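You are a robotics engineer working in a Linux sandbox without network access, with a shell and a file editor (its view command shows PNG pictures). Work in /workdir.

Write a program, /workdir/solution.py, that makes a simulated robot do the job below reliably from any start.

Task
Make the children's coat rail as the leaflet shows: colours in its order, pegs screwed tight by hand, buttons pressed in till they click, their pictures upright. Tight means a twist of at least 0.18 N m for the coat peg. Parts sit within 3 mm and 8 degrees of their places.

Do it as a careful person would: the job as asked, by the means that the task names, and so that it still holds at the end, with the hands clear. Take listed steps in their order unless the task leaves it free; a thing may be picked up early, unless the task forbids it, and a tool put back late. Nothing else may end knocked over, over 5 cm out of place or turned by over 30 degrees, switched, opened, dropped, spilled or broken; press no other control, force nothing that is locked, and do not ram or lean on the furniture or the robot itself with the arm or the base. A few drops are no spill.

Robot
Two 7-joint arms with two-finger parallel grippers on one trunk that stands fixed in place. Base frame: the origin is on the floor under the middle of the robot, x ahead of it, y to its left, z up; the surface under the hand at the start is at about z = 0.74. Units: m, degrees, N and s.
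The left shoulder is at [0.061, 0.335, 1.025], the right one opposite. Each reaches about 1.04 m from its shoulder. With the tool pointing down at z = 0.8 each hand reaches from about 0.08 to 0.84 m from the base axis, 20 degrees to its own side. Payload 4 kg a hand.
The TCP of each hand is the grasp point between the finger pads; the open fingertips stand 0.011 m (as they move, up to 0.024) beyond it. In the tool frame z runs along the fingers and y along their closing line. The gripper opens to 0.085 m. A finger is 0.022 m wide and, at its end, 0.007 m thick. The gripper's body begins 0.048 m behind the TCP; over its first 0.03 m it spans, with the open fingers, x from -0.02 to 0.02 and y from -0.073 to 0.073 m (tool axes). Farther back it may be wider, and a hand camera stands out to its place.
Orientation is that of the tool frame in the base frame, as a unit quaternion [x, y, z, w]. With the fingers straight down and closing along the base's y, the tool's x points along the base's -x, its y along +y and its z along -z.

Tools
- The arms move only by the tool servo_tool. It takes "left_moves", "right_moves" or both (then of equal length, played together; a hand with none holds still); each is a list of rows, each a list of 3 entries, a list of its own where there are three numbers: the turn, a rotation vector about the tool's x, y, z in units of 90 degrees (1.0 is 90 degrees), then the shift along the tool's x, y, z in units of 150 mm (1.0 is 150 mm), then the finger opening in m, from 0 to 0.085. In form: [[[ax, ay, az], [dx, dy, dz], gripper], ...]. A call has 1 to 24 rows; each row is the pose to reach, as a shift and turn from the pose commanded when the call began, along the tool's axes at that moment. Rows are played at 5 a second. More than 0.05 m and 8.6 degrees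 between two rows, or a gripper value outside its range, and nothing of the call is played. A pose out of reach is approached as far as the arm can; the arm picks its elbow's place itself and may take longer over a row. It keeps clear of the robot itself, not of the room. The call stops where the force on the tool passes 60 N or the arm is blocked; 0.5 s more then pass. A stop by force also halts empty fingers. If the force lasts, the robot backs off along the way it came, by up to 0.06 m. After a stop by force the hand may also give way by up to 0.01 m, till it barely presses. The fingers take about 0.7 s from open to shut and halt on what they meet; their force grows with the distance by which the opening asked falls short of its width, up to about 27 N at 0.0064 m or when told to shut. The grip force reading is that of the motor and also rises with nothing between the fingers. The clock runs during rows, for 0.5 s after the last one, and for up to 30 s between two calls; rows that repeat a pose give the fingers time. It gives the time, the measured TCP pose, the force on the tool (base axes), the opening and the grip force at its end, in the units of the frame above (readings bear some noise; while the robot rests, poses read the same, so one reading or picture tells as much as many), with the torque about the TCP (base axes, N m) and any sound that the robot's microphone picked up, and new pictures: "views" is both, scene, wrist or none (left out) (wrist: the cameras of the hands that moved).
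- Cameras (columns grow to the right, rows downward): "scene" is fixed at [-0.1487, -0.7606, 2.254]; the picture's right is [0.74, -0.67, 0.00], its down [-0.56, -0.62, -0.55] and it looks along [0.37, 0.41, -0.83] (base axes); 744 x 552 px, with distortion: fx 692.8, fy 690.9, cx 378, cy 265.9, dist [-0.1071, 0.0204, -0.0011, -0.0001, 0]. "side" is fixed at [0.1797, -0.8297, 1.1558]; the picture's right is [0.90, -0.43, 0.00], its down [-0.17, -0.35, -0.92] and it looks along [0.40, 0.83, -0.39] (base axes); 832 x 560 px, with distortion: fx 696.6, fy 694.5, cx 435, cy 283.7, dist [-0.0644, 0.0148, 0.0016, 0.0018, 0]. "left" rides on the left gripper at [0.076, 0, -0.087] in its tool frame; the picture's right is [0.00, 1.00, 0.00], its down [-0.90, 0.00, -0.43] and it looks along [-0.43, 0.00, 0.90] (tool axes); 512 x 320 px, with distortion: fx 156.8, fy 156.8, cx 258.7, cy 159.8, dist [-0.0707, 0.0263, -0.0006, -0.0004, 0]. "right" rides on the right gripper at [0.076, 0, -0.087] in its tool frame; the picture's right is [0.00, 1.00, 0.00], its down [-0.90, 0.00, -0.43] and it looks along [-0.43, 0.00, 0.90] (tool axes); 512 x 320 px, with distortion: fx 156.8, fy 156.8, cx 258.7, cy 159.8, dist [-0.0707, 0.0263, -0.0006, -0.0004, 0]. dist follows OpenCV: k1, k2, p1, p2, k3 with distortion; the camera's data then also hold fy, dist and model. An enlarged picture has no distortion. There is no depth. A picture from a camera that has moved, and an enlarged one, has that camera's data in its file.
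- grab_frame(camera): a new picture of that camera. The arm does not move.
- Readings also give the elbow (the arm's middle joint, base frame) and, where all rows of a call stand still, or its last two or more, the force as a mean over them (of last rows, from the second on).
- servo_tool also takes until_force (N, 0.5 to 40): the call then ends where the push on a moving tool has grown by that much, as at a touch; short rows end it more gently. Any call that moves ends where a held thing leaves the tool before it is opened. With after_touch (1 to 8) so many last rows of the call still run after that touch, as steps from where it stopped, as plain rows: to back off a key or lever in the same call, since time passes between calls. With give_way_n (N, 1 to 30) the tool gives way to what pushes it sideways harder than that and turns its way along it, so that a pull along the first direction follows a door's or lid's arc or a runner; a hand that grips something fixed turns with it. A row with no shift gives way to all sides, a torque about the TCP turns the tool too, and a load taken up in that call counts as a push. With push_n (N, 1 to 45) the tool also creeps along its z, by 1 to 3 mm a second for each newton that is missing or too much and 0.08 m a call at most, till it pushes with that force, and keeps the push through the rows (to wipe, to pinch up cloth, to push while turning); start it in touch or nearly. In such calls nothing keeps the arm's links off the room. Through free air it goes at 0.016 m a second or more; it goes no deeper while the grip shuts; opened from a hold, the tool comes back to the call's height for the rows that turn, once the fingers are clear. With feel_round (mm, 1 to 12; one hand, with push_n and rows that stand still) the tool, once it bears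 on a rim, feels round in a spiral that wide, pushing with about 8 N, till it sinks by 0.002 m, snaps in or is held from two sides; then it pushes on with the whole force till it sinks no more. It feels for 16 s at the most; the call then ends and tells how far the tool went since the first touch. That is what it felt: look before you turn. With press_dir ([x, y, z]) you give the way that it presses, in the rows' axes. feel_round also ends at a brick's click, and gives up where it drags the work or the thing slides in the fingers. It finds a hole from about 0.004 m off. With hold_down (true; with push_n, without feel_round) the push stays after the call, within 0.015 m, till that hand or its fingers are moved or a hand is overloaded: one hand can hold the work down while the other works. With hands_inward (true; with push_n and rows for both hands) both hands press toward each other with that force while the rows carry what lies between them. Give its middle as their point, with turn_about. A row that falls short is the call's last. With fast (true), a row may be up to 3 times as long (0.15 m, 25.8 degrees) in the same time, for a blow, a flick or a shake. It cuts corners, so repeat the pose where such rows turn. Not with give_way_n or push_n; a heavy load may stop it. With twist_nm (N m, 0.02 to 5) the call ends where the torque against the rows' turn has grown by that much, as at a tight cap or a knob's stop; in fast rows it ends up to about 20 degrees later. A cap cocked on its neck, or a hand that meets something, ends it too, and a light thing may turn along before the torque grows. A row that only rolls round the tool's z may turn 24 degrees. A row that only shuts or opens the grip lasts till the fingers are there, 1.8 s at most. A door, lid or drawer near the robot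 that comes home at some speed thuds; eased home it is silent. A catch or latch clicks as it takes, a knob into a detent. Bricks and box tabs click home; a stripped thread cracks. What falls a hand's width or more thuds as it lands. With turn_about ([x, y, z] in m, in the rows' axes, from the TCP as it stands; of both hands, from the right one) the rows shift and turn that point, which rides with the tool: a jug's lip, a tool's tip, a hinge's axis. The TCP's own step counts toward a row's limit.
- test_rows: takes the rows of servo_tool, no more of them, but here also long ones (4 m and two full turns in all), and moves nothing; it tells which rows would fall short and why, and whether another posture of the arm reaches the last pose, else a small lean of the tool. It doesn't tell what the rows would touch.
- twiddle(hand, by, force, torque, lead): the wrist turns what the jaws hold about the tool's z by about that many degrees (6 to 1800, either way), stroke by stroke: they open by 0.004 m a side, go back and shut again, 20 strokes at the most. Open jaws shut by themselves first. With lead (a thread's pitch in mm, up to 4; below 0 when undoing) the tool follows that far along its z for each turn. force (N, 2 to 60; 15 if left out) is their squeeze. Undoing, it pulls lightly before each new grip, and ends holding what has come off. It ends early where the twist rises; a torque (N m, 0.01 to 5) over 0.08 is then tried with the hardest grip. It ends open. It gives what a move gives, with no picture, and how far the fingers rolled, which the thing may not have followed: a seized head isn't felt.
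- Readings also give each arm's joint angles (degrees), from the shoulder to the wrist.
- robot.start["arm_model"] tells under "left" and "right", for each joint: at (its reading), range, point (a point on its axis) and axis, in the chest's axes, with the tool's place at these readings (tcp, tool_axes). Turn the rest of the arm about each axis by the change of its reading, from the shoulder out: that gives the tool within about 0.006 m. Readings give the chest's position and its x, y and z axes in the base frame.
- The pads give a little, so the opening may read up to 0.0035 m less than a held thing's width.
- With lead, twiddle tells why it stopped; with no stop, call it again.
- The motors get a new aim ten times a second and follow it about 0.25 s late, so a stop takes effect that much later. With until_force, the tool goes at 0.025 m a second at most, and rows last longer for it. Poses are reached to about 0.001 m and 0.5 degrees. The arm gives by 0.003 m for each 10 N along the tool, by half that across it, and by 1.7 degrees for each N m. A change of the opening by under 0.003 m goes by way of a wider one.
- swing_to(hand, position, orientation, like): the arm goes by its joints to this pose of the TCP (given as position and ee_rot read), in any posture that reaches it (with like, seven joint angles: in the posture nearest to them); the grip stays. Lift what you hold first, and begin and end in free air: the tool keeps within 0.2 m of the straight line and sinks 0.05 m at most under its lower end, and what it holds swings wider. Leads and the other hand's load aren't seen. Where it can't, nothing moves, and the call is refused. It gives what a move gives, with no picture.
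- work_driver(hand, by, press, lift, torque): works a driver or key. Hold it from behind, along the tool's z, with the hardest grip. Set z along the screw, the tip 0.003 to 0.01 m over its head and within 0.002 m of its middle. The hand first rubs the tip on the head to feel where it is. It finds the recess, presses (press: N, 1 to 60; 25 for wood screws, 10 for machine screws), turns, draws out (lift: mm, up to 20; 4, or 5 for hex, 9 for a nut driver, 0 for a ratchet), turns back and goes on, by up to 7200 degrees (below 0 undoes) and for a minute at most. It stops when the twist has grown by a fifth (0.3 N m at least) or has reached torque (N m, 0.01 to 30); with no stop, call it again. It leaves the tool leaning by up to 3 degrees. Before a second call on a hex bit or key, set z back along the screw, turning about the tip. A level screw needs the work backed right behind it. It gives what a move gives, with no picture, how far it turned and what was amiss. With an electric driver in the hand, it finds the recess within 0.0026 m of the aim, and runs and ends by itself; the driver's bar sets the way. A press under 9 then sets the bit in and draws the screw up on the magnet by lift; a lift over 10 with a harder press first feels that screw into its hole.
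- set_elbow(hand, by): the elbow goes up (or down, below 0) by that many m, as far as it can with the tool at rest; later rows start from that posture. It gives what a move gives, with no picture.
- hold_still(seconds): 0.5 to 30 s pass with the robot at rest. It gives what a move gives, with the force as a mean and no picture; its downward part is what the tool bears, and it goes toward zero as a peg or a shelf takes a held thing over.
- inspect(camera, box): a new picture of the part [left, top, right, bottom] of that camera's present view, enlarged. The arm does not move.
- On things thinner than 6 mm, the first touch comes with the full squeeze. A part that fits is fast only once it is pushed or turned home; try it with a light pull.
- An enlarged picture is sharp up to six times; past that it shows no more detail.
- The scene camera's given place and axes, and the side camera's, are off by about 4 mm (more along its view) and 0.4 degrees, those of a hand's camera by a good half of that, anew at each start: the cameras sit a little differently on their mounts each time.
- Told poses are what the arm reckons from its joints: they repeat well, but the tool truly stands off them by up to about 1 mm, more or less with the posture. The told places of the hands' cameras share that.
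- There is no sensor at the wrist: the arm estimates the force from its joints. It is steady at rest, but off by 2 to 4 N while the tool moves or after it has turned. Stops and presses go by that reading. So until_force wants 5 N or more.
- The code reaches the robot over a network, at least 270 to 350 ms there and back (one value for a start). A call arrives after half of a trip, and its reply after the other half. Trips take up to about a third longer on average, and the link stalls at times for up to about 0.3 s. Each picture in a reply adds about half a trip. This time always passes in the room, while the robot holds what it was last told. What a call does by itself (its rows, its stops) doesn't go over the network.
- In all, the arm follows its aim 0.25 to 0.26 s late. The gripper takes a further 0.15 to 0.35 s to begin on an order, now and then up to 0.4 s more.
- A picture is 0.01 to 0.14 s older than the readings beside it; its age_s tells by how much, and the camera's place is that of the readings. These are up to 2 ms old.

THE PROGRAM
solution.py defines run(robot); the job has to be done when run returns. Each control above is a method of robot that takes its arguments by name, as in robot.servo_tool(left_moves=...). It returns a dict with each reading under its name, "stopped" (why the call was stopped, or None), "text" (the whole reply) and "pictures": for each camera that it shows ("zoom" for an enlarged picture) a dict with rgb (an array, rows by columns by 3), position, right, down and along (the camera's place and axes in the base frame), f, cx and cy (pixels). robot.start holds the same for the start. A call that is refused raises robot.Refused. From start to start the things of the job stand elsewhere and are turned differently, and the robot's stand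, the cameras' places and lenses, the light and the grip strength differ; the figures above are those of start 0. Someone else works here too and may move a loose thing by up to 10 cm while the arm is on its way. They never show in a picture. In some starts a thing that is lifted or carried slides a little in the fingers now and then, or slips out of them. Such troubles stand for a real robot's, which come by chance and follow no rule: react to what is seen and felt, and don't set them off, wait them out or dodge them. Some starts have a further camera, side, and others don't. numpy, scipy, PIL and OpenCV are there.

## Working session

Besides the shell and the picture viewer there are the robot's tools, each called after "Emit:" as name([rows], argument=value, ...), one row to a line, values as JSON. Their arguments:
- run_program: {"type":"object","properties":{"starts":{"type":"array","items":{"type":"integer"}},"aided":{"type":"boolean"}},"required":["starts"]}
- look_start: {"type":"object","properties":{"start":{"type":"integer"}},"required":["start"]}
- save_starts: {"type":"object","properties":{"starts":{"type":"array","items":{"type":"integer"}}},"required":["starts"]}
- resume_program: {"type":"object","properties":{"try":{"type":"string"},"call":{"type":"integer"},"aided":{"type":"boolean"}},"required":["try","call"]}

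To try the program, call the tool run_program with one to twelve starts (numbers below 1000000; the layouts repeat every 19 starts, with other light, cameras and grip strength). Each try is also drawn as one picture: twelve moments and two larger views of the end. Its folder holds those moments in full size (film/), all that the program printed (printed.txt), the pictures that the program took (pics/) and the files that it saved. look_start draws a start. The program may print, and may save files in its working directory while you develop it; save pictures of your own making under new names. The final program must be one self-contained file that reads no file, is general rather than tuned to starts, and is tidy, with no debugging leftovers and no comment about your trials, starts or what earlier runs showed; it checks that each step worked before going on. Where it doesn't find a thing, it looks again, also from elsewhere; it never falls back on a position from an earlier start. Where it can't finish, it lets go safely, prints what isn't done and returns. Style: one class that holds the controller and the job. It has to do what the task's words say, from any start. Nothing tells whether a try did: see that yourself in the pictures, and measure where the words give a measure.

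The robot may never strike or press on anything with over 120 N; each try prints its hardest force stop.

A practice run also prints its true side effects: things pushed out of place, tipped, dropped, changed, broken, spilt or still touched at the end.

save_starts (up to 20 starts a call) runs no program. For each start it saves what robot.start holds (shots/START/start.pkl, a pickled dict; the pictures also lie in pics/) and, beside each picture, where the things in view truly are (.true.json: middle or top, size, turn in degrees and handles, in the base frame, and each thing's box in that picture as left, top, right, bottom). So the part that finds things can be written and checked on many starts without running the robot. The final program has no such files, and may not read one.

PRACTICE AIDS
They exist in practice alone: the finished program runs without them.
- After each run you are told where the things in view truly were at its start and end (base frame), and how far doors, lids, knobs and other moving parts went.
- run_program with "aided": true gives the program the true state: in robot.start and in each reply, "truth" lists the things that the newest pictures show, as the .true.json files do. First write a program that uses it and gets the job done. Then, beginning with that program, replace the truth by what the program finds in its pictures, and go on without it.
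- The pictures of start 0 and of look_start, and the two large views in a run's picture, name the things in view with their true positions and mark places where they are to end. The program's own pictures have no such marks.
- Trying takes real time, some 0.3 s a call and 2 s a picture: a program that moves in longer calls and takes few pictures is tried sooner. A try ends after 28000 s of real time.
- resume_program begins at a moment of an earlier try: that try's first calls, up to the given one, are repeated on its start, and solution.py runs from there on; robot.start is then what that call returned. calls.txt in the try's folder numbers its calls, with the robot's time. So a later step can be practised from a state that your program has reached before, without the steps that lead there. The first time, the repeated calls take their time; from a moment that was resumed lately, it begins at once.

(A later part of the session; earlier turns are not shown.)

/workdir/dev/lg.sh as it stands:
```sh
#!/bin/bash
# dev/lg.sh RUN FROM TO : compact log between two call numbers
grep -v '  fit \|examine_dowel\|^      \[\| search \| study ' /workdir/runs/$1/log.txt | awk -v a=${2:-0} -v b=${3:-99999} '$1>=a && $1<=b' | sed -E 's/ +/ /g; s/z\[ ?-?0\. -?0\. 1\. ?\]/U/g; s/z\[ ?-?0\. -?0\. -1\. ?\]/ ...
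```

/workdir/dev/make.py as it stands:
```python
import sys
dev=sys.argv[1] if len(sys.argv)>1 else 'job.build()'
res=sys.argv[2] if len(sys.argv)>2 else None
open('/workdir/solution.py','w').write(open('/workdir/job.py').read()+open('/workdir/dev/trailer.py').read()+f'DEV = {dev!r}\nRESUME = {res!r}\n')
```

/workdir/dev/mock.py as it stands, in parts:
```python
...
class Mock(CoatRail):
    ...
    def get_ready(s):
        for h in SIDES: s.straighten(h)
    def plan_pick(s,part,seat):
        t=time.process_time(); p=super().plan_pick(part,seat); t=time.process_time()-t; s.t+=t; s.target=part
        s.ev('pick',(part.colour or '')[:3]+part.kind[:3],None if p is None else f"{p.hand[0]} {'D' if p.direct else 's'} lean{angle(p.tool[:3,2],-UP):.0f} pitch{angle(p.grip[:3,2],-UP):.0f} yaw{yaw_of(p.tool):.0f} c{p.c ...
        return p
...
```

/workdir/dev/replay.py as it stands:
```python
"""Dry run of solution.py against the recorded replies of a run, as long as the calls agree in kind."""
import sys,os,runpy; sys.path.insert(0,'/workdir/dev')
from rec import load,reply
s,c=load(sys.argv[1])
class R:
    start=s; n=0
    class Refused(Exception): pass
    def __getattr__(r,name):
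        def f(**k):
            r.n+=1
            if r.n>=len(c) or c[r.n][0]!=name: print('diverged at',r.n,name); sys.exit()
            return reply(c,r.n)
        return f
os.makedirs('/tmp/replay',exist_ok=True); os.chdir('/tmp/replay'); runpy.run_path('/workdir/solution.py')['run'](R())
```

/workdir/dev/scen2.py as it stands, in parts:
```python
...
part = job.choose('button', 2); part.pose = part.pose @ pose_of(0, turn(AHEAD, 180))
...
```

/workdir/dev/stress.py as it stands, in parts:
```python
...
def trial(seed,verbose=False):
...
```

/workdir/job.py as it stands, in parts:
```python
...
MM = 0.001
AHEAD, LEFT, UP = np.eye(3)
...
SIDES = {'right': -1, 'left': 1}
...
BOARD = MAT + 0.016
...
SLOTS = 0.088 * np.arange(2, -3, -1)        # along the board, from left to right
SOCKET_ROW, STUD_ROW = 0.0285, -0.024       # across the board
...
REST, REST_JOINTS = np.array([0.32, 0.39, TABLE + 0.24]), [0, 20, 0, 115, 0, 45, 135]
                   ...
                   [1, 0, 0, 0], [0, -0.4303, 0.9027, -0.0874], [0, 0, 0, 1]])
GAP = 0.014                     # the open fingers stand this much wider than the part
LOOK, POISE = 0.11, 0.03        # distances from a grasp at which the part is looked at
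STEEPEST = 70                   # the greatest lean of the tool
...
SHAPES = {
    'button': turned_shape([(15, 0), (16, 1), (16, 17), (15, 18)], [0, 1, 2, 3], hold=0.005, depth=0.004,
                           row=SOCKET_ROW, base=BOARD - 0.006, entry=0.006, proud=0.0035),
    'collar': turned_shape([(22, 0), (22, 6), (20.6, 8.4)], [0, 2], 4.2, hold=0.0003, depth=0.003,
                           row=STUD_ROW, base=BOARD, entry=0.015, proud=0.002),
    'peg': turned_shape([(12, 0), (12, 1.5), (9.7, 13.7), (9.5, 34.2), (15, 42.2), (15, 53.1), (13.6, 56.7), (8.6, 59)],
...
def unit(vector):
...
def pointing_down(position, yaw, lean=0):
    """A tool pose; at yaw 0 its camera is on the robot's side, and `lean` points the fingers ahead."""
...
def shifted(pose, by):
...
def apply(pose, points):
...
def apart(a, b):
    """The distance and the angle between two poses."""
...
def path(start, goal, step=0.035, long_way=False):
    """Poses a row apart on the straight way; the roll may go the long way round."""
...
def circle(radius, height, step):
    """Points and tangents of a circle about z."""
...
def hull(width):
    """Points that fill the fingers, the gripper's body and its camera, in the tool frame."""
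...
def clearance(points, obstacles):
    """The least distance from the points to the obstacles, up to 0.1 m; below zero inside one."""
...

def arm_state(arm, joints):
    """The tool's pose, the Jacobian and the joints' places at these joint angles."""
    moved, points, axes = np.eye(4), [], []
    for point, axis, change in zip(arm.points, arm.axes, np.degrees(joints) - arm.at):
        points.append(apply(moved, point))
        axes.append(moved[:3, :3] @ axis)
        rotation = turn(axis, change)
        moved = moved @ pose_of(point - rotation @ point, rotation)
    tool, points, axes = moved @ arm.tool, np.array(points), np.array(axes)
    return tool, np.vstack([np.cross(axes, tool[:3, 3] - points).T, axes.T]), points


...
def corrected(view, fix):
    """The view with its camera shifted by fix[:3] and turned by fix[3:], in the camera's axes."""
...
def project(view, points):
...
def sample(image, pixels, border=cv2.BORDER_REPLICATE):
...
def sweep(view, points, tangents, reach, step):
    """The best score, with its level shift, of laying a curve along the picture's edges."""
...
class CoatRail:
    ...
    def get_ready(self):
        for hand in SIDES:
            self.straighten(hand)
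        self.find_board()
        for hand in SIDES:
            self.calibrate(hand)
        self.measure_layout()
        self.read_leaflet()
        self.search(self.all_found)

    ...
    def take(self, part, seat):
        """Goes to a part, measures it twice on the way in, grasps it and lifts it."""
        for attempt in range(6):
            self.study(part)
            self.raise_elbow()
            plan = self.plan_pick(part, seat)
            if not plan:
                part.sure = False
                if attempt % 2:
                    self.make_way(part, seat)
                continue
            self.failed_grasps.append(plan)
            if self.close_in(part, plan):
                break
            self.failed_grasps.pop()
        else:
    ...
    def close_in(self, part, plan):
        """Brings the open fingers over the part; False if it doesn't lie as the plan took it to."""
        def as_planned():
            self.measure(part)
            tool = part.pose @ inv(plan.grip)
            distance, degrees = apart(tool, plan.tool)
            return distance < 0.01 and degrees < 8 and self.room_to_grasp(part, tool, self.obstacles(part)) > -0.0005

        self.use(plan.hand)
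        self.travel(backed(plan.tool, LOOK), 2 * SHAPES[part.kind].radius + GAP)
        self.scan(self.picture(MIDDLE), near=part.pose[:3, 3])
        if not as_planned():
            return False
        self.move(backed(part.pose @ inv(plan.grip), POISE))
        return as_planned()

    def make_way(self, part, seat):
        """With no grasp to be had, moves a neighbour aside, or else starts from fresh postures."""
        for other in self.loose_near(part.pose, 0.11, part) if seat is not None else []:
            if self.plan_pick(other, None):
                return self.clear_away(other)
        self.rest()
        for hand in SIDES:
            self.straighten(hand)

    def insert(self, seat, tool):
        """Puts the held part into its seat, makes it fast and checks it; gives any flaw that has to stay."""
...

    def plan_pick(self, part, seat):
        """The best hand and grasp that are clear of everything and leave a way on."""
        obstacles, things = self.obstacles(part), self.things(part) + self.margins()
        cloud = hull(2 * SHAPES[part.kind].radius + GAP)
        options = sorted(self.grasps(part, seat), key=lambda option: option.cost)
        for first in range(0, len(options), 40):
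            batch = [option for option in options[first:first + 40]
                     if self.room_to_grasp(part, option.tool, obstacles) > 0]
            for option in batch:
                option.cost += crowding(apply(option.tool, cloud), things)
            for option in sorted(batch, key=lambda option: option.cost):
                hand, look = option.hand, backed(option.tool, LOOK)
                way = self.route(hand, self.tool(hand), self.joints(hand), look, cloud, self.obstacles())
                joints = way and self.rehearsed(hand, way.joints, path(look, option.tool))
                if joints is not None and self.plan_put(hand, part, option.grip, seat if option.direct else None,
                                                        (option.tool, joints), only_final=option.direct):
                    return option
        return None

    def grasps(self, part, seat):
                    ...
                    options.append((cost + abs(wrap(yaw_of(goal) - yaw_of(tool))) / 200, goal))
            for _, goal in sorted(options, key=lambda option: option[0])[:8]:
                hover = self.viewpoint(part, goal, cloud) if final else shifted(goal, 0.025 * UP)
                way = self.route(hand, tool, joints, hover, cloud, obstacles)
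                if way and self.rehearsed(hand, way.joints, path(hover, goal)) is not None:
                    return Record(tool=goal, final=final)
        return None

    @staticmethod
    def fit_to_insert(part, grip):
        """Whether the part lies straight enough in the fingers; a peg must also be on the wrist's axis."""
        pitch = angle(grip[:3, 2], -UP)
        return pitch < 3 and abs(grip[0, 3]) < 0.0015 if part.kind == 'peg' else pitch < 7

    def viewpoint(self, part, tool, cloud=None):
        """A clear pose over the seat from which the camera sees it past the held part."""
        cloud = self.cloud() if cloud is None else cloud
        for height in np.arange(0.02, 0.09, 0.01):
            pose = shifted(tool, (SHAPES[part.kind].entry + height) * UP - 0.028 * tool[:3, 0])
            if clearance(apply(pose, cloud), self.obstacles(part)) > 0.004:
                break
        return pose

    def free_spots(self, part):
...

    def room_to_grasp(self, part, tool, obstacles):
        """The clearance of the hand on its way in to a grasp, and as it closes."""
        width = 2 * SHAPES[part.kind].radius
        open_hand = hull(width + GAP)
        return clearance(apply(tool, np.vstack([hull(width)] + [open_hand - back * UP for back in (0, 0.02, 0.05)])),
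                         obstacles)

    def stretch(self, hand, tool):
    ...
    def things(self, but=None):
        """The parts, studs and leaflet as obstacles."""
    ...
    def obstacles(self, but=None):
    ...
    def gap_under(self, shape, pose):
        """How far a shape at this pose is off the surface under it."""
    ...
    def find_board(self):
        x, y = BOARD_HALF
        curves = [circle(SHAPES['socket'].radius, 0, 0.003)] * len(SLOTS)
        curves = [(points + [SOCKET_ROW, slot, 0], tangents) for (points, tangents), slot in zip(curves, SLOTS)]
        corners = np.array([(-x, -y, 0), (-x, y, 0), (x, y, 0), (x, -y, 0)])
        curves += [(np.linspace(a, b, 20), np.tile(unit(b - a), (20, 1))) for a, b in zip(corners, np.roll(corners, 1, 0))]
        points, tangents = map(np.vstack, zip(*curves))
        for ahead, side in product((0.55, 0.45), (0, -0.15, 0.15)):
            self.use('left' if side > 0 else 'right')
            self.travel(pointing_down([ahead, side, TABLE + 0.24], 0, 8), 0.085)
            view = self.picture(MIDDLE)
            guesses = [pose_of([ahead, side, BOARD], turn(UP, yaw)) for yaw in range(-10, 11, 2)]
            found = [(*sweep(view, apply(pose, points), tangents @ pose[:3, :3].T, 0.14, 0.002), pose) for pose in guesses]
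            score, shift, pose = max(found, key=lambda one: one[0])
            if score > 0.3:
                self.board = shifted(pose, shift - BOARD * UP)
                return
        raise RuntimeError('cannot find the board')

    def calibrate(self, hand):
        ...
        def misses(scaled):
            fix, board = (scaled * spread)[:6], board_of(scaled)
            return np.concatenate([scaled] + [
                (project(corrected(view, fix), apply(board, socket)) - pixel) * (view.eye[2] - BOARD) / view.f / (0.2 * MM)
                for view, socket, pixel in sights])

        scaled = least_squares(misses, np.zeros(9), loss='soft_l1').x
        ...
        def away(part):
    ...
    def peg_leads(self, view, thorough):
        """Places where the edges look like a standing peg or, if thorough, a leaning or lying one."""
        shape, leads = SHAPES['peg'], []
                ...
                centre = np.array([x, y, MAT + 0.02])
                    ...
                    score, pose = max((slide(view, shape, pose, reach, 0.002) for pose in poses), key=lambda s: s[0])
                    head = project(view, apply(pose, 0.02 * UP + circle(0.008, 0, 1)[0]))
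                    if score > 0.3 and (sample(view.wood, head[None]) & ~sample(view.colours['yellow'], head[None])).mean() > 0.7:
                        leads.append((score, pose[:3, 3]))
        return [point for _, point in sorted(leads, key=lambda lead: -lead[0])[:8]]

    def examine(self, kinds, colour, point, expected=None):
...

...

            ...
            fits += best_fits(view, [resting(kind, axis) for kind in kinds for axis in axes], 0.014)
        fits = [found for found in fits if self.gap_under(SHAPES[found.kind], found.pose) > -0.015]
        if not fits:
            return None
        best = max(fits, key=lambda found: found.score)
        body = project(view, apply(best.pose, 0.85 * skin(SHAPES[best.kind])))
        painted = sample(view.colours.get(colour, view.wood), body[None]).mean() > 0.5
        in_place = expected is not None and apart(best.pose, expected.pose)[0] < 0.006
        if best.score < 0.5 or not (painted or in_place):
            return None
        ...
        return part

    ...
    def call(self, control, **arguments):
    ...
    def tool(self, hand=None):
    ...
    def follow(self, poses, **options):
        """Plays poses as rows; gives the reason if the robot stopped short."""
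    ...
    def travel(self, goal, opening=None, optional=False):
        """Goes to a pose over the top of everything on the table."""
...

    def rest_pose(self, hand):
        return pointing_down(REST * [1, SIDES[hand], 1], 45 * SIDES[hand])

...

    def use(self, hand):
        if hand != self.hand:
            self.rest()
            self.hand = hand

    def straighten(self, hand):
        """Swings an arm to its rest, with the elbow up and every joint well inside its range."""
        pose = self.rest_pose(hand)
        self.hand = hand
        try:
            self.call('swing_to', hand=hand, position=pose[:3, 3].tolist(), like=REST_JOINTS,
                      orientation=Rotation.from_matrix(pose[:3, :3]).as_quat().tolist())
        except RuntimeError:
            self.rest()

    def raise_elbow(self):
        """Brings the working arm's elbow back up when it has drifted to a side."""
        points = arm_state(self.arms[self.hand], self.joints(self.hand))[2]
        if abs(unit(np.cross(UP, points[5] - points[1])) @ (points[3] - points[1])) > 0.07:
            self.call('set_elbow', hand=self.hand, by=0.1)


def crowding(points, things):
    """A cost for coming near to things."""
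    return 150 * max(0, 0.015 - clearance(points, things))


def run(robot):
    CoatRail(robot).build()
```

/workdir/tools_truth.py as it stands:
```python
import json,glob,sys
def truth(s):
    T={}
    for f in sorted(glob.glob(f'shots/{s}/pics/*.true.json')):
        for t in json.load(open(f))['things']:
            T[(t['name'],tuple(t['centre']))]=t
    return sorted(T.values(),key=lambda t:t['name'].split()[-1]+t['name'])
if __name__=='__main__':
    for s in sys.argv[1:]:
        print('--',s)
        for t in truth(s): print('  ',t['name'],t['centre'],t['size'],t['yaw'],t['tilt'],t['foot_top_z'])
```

```bash
cd /workdir; python3 - <<'E'
s=open('job.py').read()
def rep(a,b,n=1):
    global s
    assert s.count(a)==n,(a,s.count(a))
    s=s.replace(a,b)
rep("""GAP = 0.014                     # the open fingers stand this much wider than the part
""","""# How much wider than the part the fingers open, and how far they may reach into the margins round other things
ROOMY, SNUG = Record(gap=0.014, leeway=0), Record(gap=0.006, leeway=0.002)
""")
rep("""            plan = self.plan_pick(part, seat)
            if not plan:
""","""            plan = self.plan_pick(part, seat, ROOMY) or (attempt > 1 and self.plan_pick(part, seat, SNUG))
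            if not plan:
""")
rep("""            return distance < 0.01 and degrees < 8 and self.room_to_grasp(part, tool, self.obstacles(part)) > -0.0005
""","""            room = self.room_to_grasp(part, tool, plan.manner, self.obstacles(part))
            return distance < 0.01 and degrees < 8 and room > -0.0005
""")
rep("2 * SHAPES[part.kind].radius + GAP)\n        self.scan","2 * SHAPES[part.kind].radius + plan.manner.gap)\n        self.scan")
rep("if self.plan_pick(other, None):","if self.plan_pick(other, None, ROOMY):")
rep("def plan_pick(self, part, seat):","def plan_pick(self, part, seat, manner):")
rep("cloud = hull(2 * SHAPES[part.kind].radius + GAP)","cloud = hull(2 * SHAPES[part.kind].radius + manner.gap)")
rep("if self.room_to_grasp(part, option.tool, obstacles) > 0]","if self.room_to_grasp(part, option.tool, manner, obstacles) > 0]")
rep("""                    return option
        return None
""","""                    return Record(**vars(option), manner=manner)
        return None
""")
rep("""    def room_to_grasp(self, part, tool, obstacles):
        \"\"\"The clearance of the hand on its way in to a grasp, and as it closes.\"\"\"
        width = 2 * SHAPES[part.kind].radius
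        open_hand = hull(width + GAP)
        return clearance(apply(tool, np.vstack([hull(width)] + [open_hand - back * UP for back in (0, 0.02, 0.05)])),
                         obstacles)
""","""    @staticmethod
    def room_to_grasp(part, tool, manner, obstacles):
        \"\"\"The clearance of the hand on its way in to a grasp, and as it closes.\"\"\"
        width = 2 * SHAPES[part.kind].radius
        open_hand = hull(width + manner.gap)
        swept = np.vstack([hull(width)] + [open_hand - back * UP for back in (0, 0.02, 0.05)])
        return clearance(apply(tool, swept), obstacles) + manner.leeway
""")
a=s.index("    def rest_pose(self, hand):"); b=s.index("    def raise_elbow(self):")
s=s[:a]+'''    def use(self, hand):
        if hand != self.hand:
            self.rest()
            self.hand = hand

    def rest_pose(self):
        return pointing_down(REST * [1, SIDES[self.hand], 1], 45 * SIDES[self.hand])

    def rest(self):
        """Takes the working arm out of the other's way; by its joints, if the wrist has no straight way there."""
        if apart(self.tool(), self.rest_pose())[0] > 0.03:
            self.raise_elbow()
            if not self.travel(self.rest_pose(), 0.085, optional=True):
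                self.follow(path(self.tool(), shifted(self.tool(), 0.1 * UP), 0.02))
                self.swing_to_rest()
            self.raise_elbow()

    def swing_to_rest(self):
        pose = self.rest_pose()
        self.call('swing_to', hand=self.hand, position=pose[:3, 3].tolist(), like=REST_JOINTS,
                  orientation=Rotation.from_matrix(pose[:3, :3]).as_quat().tolist())

    def straighten(self):
        """Brings both arms to their rests, with the elbows up and every joint well inside its range."""
        for self.hand in SIDES:
            try:
                self.swing_to_rest()
            except RuntimeError:
                self.rest()

'''+s[b:]
rep("""        for hand in SIDES:
            self.straighten(hand)
""","""        self.straighten()
""",2)
rep("""        for self.hand in SIDES:
            try:""","""        for hand in SIDES:
            self.hand = hand
            try:""")
open('job.py','w').write(s)
m=open('dev/mock.py').read()
m=m.replace("for h in SIDES: s.straighten(h)","s.straighten()").replace("def plan_pick(s,part,seat):","def plan_pick(s,part,seat,manner):").replace("super().plan_pick(part,seat)","super().plan_pick(part,seat,manner)")
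open('dev/mock.py','w').write(m)
E
grep -n 'GAP\|rest_pose\|straighten' job.py; export OMP_NUM_THREADS=1; (timeout 500 python3 dev/stress.py 300 420 > /tmp/stress1.txt 2>&1 &) ; timeout 400 python3 - <<'E' | sed 's/np.float64//' | cut -c1-170
import sys; sys.path.insert(0,'/workdir/dev')
from stress import *
for seed in (98,103,108,113,210,275): trial(seed)
E
```

```text
491:        self.straighten()
621:        self.straighten()
1394:    def rest_pose(self):
1399:        if apart(self.tool(), self.rest_pose())[0] > 0.03:
1401:            if not self.travel(self.rest_pose(), 0.085, optional=True):
1407:        pose = self.rest_pose()
1411:    def straighten(self):
98 FAIL L 6 peg 3 drop [ 0.08  -0.125  0.764] [-0.185  0.98   0.07 ] picks 60 cpu 29 blue place, peg: found no way to grasp it;blue place, peg: found no wa
103 OK  L 10 button 0 drop [ 0.085 -0.317  0.759] [-0. -0. -1.] picks 7 cpu 4 ('LIMIT', array([   6.,   26.,  -52.,  126.,  166.,    4., -137.])) 
108 OK  L 0 peg 4 drop [ 0.023 -0.146  0.78 ] [-0.987  0.147  0.07 ] picks 6 cpu 4 
113 OK  L 5 button 3 drop [-0.007 -0.258  0.759] [-0. -0. -1.] picks 6 cpu 5 
210 FAIL L 5 peg 3 drop [-0.017 -0.04   0.78 ] [ 0.998 -0.01   0.07 ] picks 60 cpu 23 blue place, peg: found no way to grasp it;blue place, peg: found no wa
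275 OK  L 4 peg 4 drop [ 0.094 -0.196  0.764] [-0.246 -0.967  0.07 ] picks 5 cpu 3 
```

```bash
cd /workdir; awk 'length>120 {print FILENAME":"FNR": "length": "$0}' job.py; python3 -m pyflakes job.py 2>&1 | head; python3 -m pycodestyle --max-line-length=120 job.py 2>&1 | head -20
```

```text
job.py:942: 123:         curves += [(np.linspace(a, b, 20), np.tile(unit(b - a), (20, 1))) for a, b in zip(corners, np.roll(corners, 1, 0))]
job.py:949: 123:             found = [(*sweep(view, apply(pose, points), tangents @ pose[:3, :3].T, 0.14, 0.002), pose) for pose in guesses]
job.py:990: 123:                 (project(corrected(view, fix), apply(board, socket)) - pixel) * (view.eye[2] - BOARD) / view.f / (0.2 * MM)
job.py:1005: 130:             lines = [x, y, height] + steps[:, None, None] * way + np.linspace(-1, 1, 25)[:, None] * half_width * np.cross(UP, way)
job.py:1089: 122:         return sorted((part for part in self.parts if part.loose and part is not but and away(part) < distance), key=away)
job.py:1124: 130:                     if score > 0.3 and (sample(view.wood, head[None]) & ~sample(view.colours['yellow'], head[None])).mean() > 0.7:
python3.13: No module named pyflakes
python3.13: No module named pycodestyle
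```

```bash
cd /workdir; python3 - <<'E'
s=open('job.py').read()
def rep(a,b,n=1):
    global s
    assert s.count(a)==n,(a,s.count(a))
    s=s.replace(a,b)
rep("""        curves = [circle(SHAPES['socket'].radius, 0, 0.003)] * len(SLOTS)
        curves = [(points + [SOCKET_ROW, slot, 0], tangents) for (points, tangents), slot in zip(curves, SLOTS)]
        corners = np.array([(-x, -y, 0), (-x, y, 0), (x, y, 0), (x, -y, 0)])
        curves += [(np.linspace(a, b, 20), np.tile(unit(b - a), (20, 1))) for a, b in zip(corners, np.roll(corners, 1, 0))]
""","""        rim, along_rim = circle(SHAPES['socket'].radius, 0, 0.003)
        curves = [(rim + [SOCKET_ROW, slot, 0], along_rim) for slot in SLOTS]
        corners = np.array([(-x, -y, 0), (-x, y, 0), (x, y, 0), (x, -y, 0)])
        for a, b in zip(corners, np.roll(corners, 1, 0)):
            curves.append((np.linspace(a, b, 20), np.tile(unit(b - a), (20, 1))))
""")
rep("""            found = [(*sweep(view, apply(pose, points), tangents @ pose[:3, :3].T, 0.14, 0.002), pose) for pose in guesses]
""","""            found = [(*sweep(view, apply(pose, points), tangents @ pose[:3, :3].T, 0.14, 0.002), pose)
                     for pose in guesses]
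""")
rep("""            return np.concatenate([scaled] + [
                (project(corrected(view, fix), apply(board, socket)) - pixel) * (view.eye[2] - BOARD) / view.f / (0.2 * MM)
                for view, socket, pixel in sights])
""","""            errors = [(project(corrected(view, fix), apply(board, socket)) - pixel) * (view.eye[2] - BOARD) / view.f
                      for view, socket, pixel in sights]
            return np.r_[scaled, np.ravel(errors) / (0.2 * MM)]
""")
rep("""            lines = [x, y, height] + steps[:, None, None] * way + np.linspace(-1, 1, 25)[:, None] * half_width * np.cross(UP, way)
""","""            crosswise = np.linspace(-half_width, half_width, 25)[:, None] * np.cross(UP, way)
            lines = [x, y, height] + steps[:, None, None] * way + crosswise
""")
rep("""        return sorted((part for part in self.parts if part.loose and part is not but and away(part) < distance), key=away)
""","""        near = [part for part in self.parts if part.loose and part is not but and away(part) < distance]
        return sorted(near, key=away)
""")
rep("""                    head = project(view, apply(pose, 0.02 * UP + circle(0.008, 0, 1)[0]))
                    if score > 0.3 and (sample(view.wood, head[None]) & ~sample(view.colours['yellow'], head[None])).mean() > 0.7:
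""","""                    head = project(view, apply(pose, circle(0.008, 0.02, 1)[0]))[None]
                    if score > 0.3 and (sample(view.wood, head) & ~sample(view.colours['yellow'], head)).mean() > 0.7:
""")
# crowding belongs with the other measures of room
cr='''def crowding(points, things):
    """A cost for coming near to things."""
    return 150 * max(0, 0.015 - clearance(points, things))


'''
rep(cr,'')
rep("def arm_state(arm, joints):",cr+"def arm_state(arm, joints):")
open('job.py','w').write(s)
E
awk 'length>120' job.py; export OMP_NUM_THREADS=1; python3 dev/make.py 'job.build()'; python3 dev/replay.py 014_start24 | tail -2; diff <(grep 'calibrate\|layout\|leaflet\|find_board' /tmp/replay/log.txt | sed 's/cpu.*//') <(grep 'calibrate\|layout\|leaflet\|find_board' runs/014_start24/log.txt | sed 's/cpu.*//') && echo same; python3 dev/make.py "$(cat dev/scen2.py)"; grep -c ' OK ' /tmp/stress1.txt; grep -v ' OK ' /tmp/stress1.txt | cut -c1-200; cp job.py dev/job_v5.py
```

```text
green place, button: the hand did not get through: it fell short
diverged at 199 servo_tool
same
68
343 FAIL L 0 peg 2 drop [ 0.083 -0.012  0.764] [-0.086  0.994  0.07 ] picks 60 cpu 22 green place, peg: found no way to grasp it;green place, peg: found no 
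```

Emit:
run_program(starts=[23,30,37], aided=true)

```text
start 23: the program ran to its end; ended at 619 s after 305 calls; force stops 0; side effects: none; picture: runs/016_start23/film.png
truly, at the start (base frame, m): red collar middle [0.672, 0.138, 0.754], turned 162.0 degrees; yellow collar middle [0.643, 0.349, 0.754], turned 114.0 degrees; green collar middle [0.717, 0.369, 0.754], turned 65.0 degrees; blue collar middle [0.678, 0.009, 0.754], turned -154.0 degrees; purple collar middle [0.449, 0.251, 0.751], turned -135.0 degrees; coat peg middle [0.737, 0.254, 0.779], turned 75.0 degrees; red heart button middle [0.611, -0.413, 0.759], turned 53.0 degrees; coat peg middle [0.744, 0.083, 0.779], turned -163.0 degrees; yellow mushroom button middle [0.538, -0.34, 0.759], turned -161.0 degrees; coat peg middle [0.658, -0.097, 0.779], turned -31.0 degrees; green tree button middle [0.593, -0.3, 0.759], turned -80.0 degrees; coat peg middle [0.728, -0.165, 0.779], turned -74.0 degrees; blue boat button middle [0.718, -0.306, 0.759], turned -27.0 degrees; coat peg middle [0.692, -0.249, 0.779], turned -179.0 degrees; purple house button middle [0.528, -0.39, 0.759], turned 178.0 degrees; peg board middle [0.563, -0.015, 0.765], turned -90.0 degrees
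truly, at the end (base frame, m): red collar middle [0.672, 0.138, 0.754], turned 162.0 degrees; yellow collar middle [0.643, 0.349, 0.754], turned 114.0 degrees; green collar middle [0.54, -0.015, 0.77], turned 81.0 degrees; blue collar middle [0.678, 0.009, 0.754], turned -154.0 degrees; purple collar middle [0.449, 0.251, 0.751], turned -135.0 degrees; coat peg middle [0.54, -0.015, 0.804], turned 93.0 degrees; red heart button middle [0.611, -0.413, 0.759], turned 53.0 degrees; coat peg middle [0.744, 0.083, 0.779], turned -163.0 degrees; yellow mushroom button middle [0.538, -0.34, 0.759], turned -161.0 degrees; coat peg middle [0.658, -0.097, 0.779], turned -31.0 degrees; green tree button middle [0.592, -0.015, 0.769], turned -91.0 degrees; coat peg middle [0.728, -0.165, 0.779], turned -74.0 degrees; blue boat button middle [0.718, -0.306, 0.759], turned -27.0 degrees; coat peg middle [0.692, -0.249, 0.779], turned -179.0 degrees; purple house button middle [0.528, -0.39, 0.759], turned 178.0 degrees
Not done (counted from the left): button 1, button 2, button 4, button 5, collar 1, collar 2, collar 4, collar 5, peg 1, peg 2, peg 4, peg 5

start 30: the program ran to its end; ended at 715 s after 356 calls; force stops 0; side effects: none; picture: runs/016_start30/film.png
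truly, at the start (base frame, m): red collar middle [0.523, 0.384, 0.754], turned 91.0 degrees; yellow collar middle [0.784, 0.415, 0.744], turned -124.0 degrees; green collar middle [0.504, 0.255, 0.753], turned -37.0 degrees; blue collar middle [0.514, 0.176, 0.754], turned 5.0 degrees; purple collar middle [0.471, 0.468, 0.744], turned -45.0 degrees; coat peg middle [0.708, 0.29, 0.779], turned 90.0 degrees; red heart button middle [0.683, -0.375, 0.759], turned -65.0 degrees; coat peg middle [0.771, 0.139, 0.779], turned -122.0 degrees; yellow mushroom button middle [0.524, -0.305, 0.759], turned -69.0 degrees; coat peg middle [0.727, -0.076, 0.779], turned 110.0 degrees; green tree button middle [0.658, -0.277, 0.759], turned -8.0 degrees; coat peg middle [0.792, -0.106, 0.779], turned -159.0 degrees; blue boat button middle [0.74, -0.283, 0.759], turned 8.0 degrees; coat peg middle [0.704, -0.225, 0.779], turned -77.0 degrees; purple house button middle [0.519, -0.365, 0.759], turned 107.0 degrees; peg board middle [0.613, -0.015, 0.765], turned -90.0 degrees
truly, at the end (base frame, m): red collar middle [0.523, 0.384, 0.754], turned 91.0 degrees; yellow collar middle [0.784, 0.415, 0.744], turned -124.0 degrees; green collar middle [0.59, -0.015, 0.77], turned -17.0 degrees; blue collar middle [0.514, 0.176, 0.754], turned 5.0 degrees; purple collar middle [0.471, 0.468, 0.744], turned -45.0 degrees; coat peg middle [0.59, -0.015, 0.804], turned 85.0 degrees; red heart button middle [0.683, -0.375, 0.759], turned -65.0 degrees; coat peg middle [0.771, 0.139, 0.779], turned -122.0 degrees; yellow mushroom button middle [0.524, -0.305, 0.759], turned -69.0 degrees; coat peg middle [0.727, -0.076, 0.779], turned 110.0 degrees; green tree button middle [0.642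, -0.015, 0.769], turned -90.0 degrees; coat peg middle [0.792, -0.106, 0.779], turned -159.0 degrees; blue boat button middle [0.74, -0.283, 0.759], turned 8.0 degrees; coat peg middle [0.438, 0.001, 0.769], turned -77.0 degrees; purple house button middle [0.519, -0.365, 0.759], turned 107.0 degrees
green place, peg: it is not where it was
Not done (counted from the left): button 1, button 2, button 4, button 5, collar 1, collar 2, collar 4, collar 5, peg 1, peg 2, peg 4, peg 5

start 37: the program ran to its end; ended at 672 s after 321 calls; force stops 0; side effects: none; picture: runs/016_start37/film.png
truly, at the start (base frame, m): red collar middle [0.661, 0.425, 0.744], turned 127.0 degrees; yellow collar middle [0.789, -0.02, 0.754], turned 99.0 degrees; green collar middle [0.709, 0.255, 0.754], turned 128.0 degrees; blue collar middle [0.53, 0.229, 0.754], turned -69.0 degrees; purple collar middle [0.631, 0.312, 0.754], turned 122.0 degrees; coat peg middle [0.771, 0.153, 0.779], turned -22.0 degrees; red heart button middle [0.664, -0.426, 0.759], turned 104.0 degrees; coat peg middle [0.702, 0.077, 0.779], turned -1.0 degrees; yellow mushroom button middle [0.528, -0.363, 0.759], turned 41.0 degrees; coat peg middle [0.72, -0.111, 0.779], turned 97.0 degrees; green tree button middle [0.643, -0.35, 0.759], turned -80.0 degrees; coat peg middle [0.791, -0.176, 0.779], turned 48.0 degrees; blue boat button middle [0.77, -0.342, 0.759], turned 111.0 degrees; coat peg middle [0.702, -0.264, 0.779], turned 161.0 degrees; purple house button middle [0.627, -0.492, 0.749], turned 84.0 degrees; peg board middle [0.613, -0.065, 0.765], turned -90.0 degrees
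truly, at the end (base frame, m): red collar middle [0.661, 0.425, 0.744], turned 127.0 degrees; yellow collar middle [0.789, -0.02, 0.754], turned 99.0 degrees; green collar middle [0.59, -0.066, 0.77], turned 113.0 degrees; blue collar middle [0.53, 0.229, 0.754], turned -69.0 degrees; purple collar middle [0.631, 0.312, 0.754], turned 122.0 degrees; coat peg middle [0.59, -0.065, 0.804], turned 7.0 degrees; red heart button middle [0.664, -0.426, 0.759], turned 104.0 degrees; coat peg middle [0.702, 0.077, 0.779], turned -1.0 degrees; yellow mushroom button middle [0.528, -0.363, 0.759], turned 41.0 degrees; coat peg middle [0.72, -0.111, 0.779], turned 97.0 degrees; green tree button middle [0.642, -0.065, 0.769], turned -90.0 degrees; coat peg middle [0.791, -0.176, 0.779], turned 48.0 degrees; blue boat button middle [0.77, -0.342, 0.759], turned 111.0 degrees; coat peg middle [0.702, -0.264, 0.779], turned 161.0 degrees; purple house button middle [0.627, -0.492, 0.749], turned 84.0 degrees
Not done (counted from the left): button 1, button 2, button 4, button 5, collar 1, collar 2, collar 4, collar 5, peg 1, peg 2, peg 4, peg 5
```

```bash
cd /workdir; for r in 23 30 37; do echo == $r; grep 'FLIPPED\|SCEN\|RAISED' runs/016_start$r/log.txt | cut -c1-130; python3 dev/t_track.py 016_start$r 1 300 'green tree' | awk '{printf "%s:%s ", $1, $NF}'; echo; done; W=200 dev/lg.sh 016_start30 290 345 | grep 'peg\|RAISED\|MOUNT' | head -30; python3 dev/t_track.py 016_start30 100 340 'coat peg'; grep -c ' OK ' /tmp/stress1.txt; grep -v ' OK ' /tmp/stress1.txt | cut -c1-140
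```

```text
== 23
 165   221.7 FLIPPED [green button <[389.2   0.6 750. ] z[-0.01 -0.01  1.  ] b-24.2>]
1:0 140:0 142:0 143:91 144:91 146:91 159:90 160:180 161:179 163:179 205:89 206:89 209:90 222:90 224:90 225:0 226:0 241:0 242:0 243:1 246:0 248:0 
== 30
 191   292.2 FLIPPED [green button <[ 389.  -119.4  749. ] z[0. 0. 1.] b30.8>]
 325   520.4 study RAISED it is not where it was
 325   520.4 mount RAISED it is not where it was
1:0 162:0 164:0 165:66 166:91 167:91 169:91 185:90 187:180 189:180 230:180 232:89 235:90 249:90 251:90 253:1 265:0 268:0 269:0 270:0 273:0 275:0 
== 37
 162   236.8 FLIPPED [green button <[437.    0.1 749.1] z[0. 0. 1.] b14.7>]
1:0 134:0 136:0 137:90 138:91 140:91 156:90 157:179 158:180 160:180 204:180 205:89 209:90 223:90 225:90 226:0 227:1 244:0 245:1 248:0 250:0 
 319 510.9 === MOUNT peg 2
 322 518.3 examine right (peg) None [ 0.6437 -0.2061 0.7868] . -> None
 325 520.4 mount RAISED it is not where it was
 325 520.4 === MOUNT peg 2
 329 528.8 examine left (peg) None [0.7085 0.2891 0.7795] . -> [None peg <[708.8 289.3 779.5] U b-0.0>]
 331 532.0 examine left (peg) None [0.7088 0.2893 0.7795] . -> [None peg <[708.6 289.3 779.5] U b-0.0>]
 339 545.1 measure_seat left peg <[590. -16. 803.5] U b0.0> -> <[590.6 -15.7 803.5] U b0.0>
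   138 coat peg [ 0.704 -0.224  0.804] tilt 1
   140 coat peg [ 0.704 -0.224  0.849] tilt 1
   141 coat peg [0.438 0.001 0.851] tilt 1
   142 coat peg [0.438 0.001 0.795] tilt 1
   144 coat peg [0.438 0.001 0.77 ] tilt 1
   334 coat peg [0.708 0.29  0.805] tilt 0
   336 coat peg [0.707 0.29  0.85 ] tilt 0
   337 coat peg [0.611 0.005 0.85 ] tilt 0
   338 coat peg [0.609 0.005 0.831] tilt 0
118
343 FAIL L 0 peg 2 drop [ 0.083 -0.012  0.764] [-0.086  0.994  0.07 ] picks 60 cpu 22 green place, peg: found no way to grasp it;green place
370 FAIL L 6 peg 3 drop [ 0.083 -0.157  0.764] [-0.359  0.931  0.07 ] picks 60 cpu 23 blue place, peg: found no way to grasp it;blue place, 
```

```bash
cd /workdir; export OMP_NUM_THREADS=1; python3 dev/t_exam.py 016_start30 016_start23 016_start37 015_start30 015_start23 015_start37 2>&1 | grep 'FALSE\|^peg\|^none\|^collar\|^button'; n=$(python3 dev/t_exam.py 016_start30 | grep FALSE | head -1 | cut -d' ' -f2); python3 dev/t_show.py 016_start30:$n,322
```

```text
016_start30 131 FALSE peg None [ 0.6436 -0.2061  0.7868] 0.94
button 155 [0.62 0.73 0.82 0.9  0.92]
collar 48 [0.68 0.71 0.78 0.86 0.88]
peg 52 [0.51 0.79 0.86 0.91 0.94]
none 48 [0.19 0.2  0.21 0.48 0.97]
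016_start30 131 True 0.94 peg [ 0.6425 -0.1931  0.7689] [0.0589 0.1393 0.9885] gap -0.028 share 1.0 [[30.7, 31.13, 31.44], [0.43, 0.45, 0.47], [0.51, 0.58, 0.61]]
016_start30 322 False 0.4 peg [ 0.6362 -0.2122  0.7774] [-0.0017  0.9916  0.1295] gap -0.0043 share 1.0 [[31.68, 32.13, 32.51], [0.49, 0.52, 0.55], [0.55, 0.61, 0.64]]
```

View /tmp/a.png

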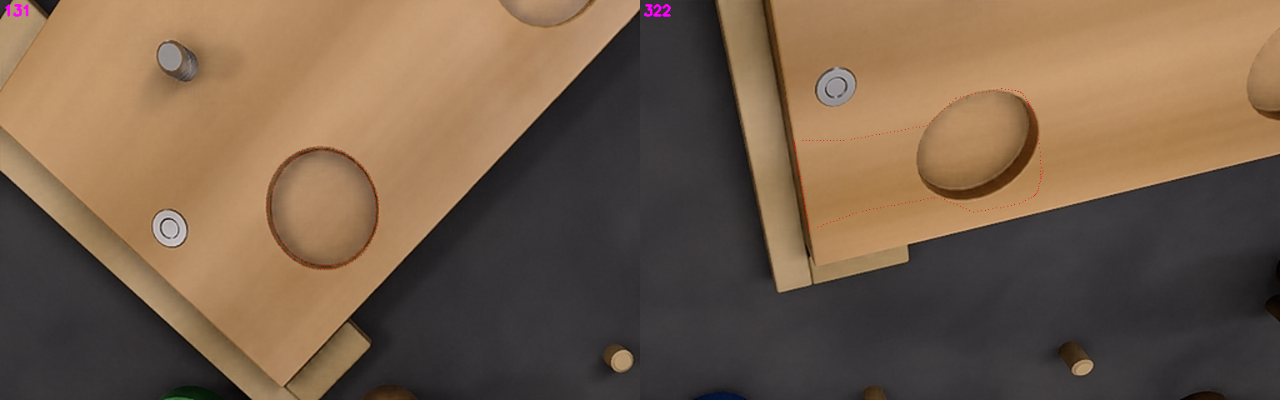

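```bash
cd /workdir; python3 - <<'E'
s=open('job.py').read()
def rep(a,b,n=1):
    global s
    assert s.count(a)==n,(a,s.count(a))
    s=s.replace(a,b)
rep("""        fits = [found for found in fits if self.gap_under(SHAPES[found.kind], found.pose) > -0.015]
        if not fits:
            return None
        best = max(fits, key=lambda found: found.score)
""","""        best = max(fits, key=lambda found: found.score)
        # An empty socket has the outline of a peg's head, but of a peg sunk into the board.
        sunk = self.gap_under(SHAPES[best.kind], best.pose) < -0.015
""")
rep("if best.score < 0.5 or not (painted or in_place):","if best.score < 0.5 or sunk or not (painted or in_place):")
open('job.py','w').write(s)
E
export OMP_NUM_THREADS=1; (python3 dev/t_exam.py 016_start30 014_start31 013_start9 011_start16 014_start21 2>&1 | grep 'FALSE\|MISSED.* 0\.[5-9]\|^peg\|^none\|^collar\|^button') & python3 dev/mock.py 1 7 16 | cut -c1-150; wait; cp job.py solution.py; cp job.py dev/job_v6.py; grep -n 'print(' solution.py; grep -n 'open(\|pickle\|truth\|start [0-9]' solution.py
```

```text
The rail is finished.
## 1 picks 22 calls 275 sim 1247 cpu 19
The rail is finished.
## 7 picks 22 calls 272 sim 1237 cpu 20
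The rail is finished.
## 16 picks 21 calls 265 sim 1248 cpu 24
016_start30 159 MISSED green tree button 0.87
014_start31 242 FALSE peg None [ 0.6402 -0.1627  0.7832] 0.52
014_start21 221 MISSED purple house button 0.64
button 98 [0.59 0.72 0.78 0.84 0.92]
collar 83 [0.5  0.74 0.81 0.88 0.92]
peg 108 [0.53 0.75 0.84 0.9  0.93]
none 75 [0.08 0.2  0.28 0.43 0.94]
492:            print('Stopped:', trouble)
511:                print(f'{self.order[slot]} place, {kind}: {trouble}')
550:            print('While recovering:', trouble)
560:            print('The hand could not withdraw:', trouble)
563:        print('Not done (counted from the left): ' + ', '.join(undone) if undone else 'The rail is finished.')
```

```bash
cd /workdir; export OMP_NUM_THREADS=1; python3 dev/t_show.py 016_start30:159,157
```

```text
016_start30 157 True 0.89 button [ 0.6599 -0.277   0.7595] [-0.0114 -0.0048  0.9999] gap 0.0003 share 0.52 [[117.87, 119.65, 121.4], [0.48, 0.61, 0.72], [0.05, 0.16, 0.36]]
016_start30 159 False 0.87 button [ 0.659  -0.2773  0.7598] [-0.0138 -0.0095  0.9999] gap 0.0006 share 0.42 [[112.9, 115.51, 118.38], [0.41, 0.67, 0.72], [0.05, 0.06, 0.4]]
```

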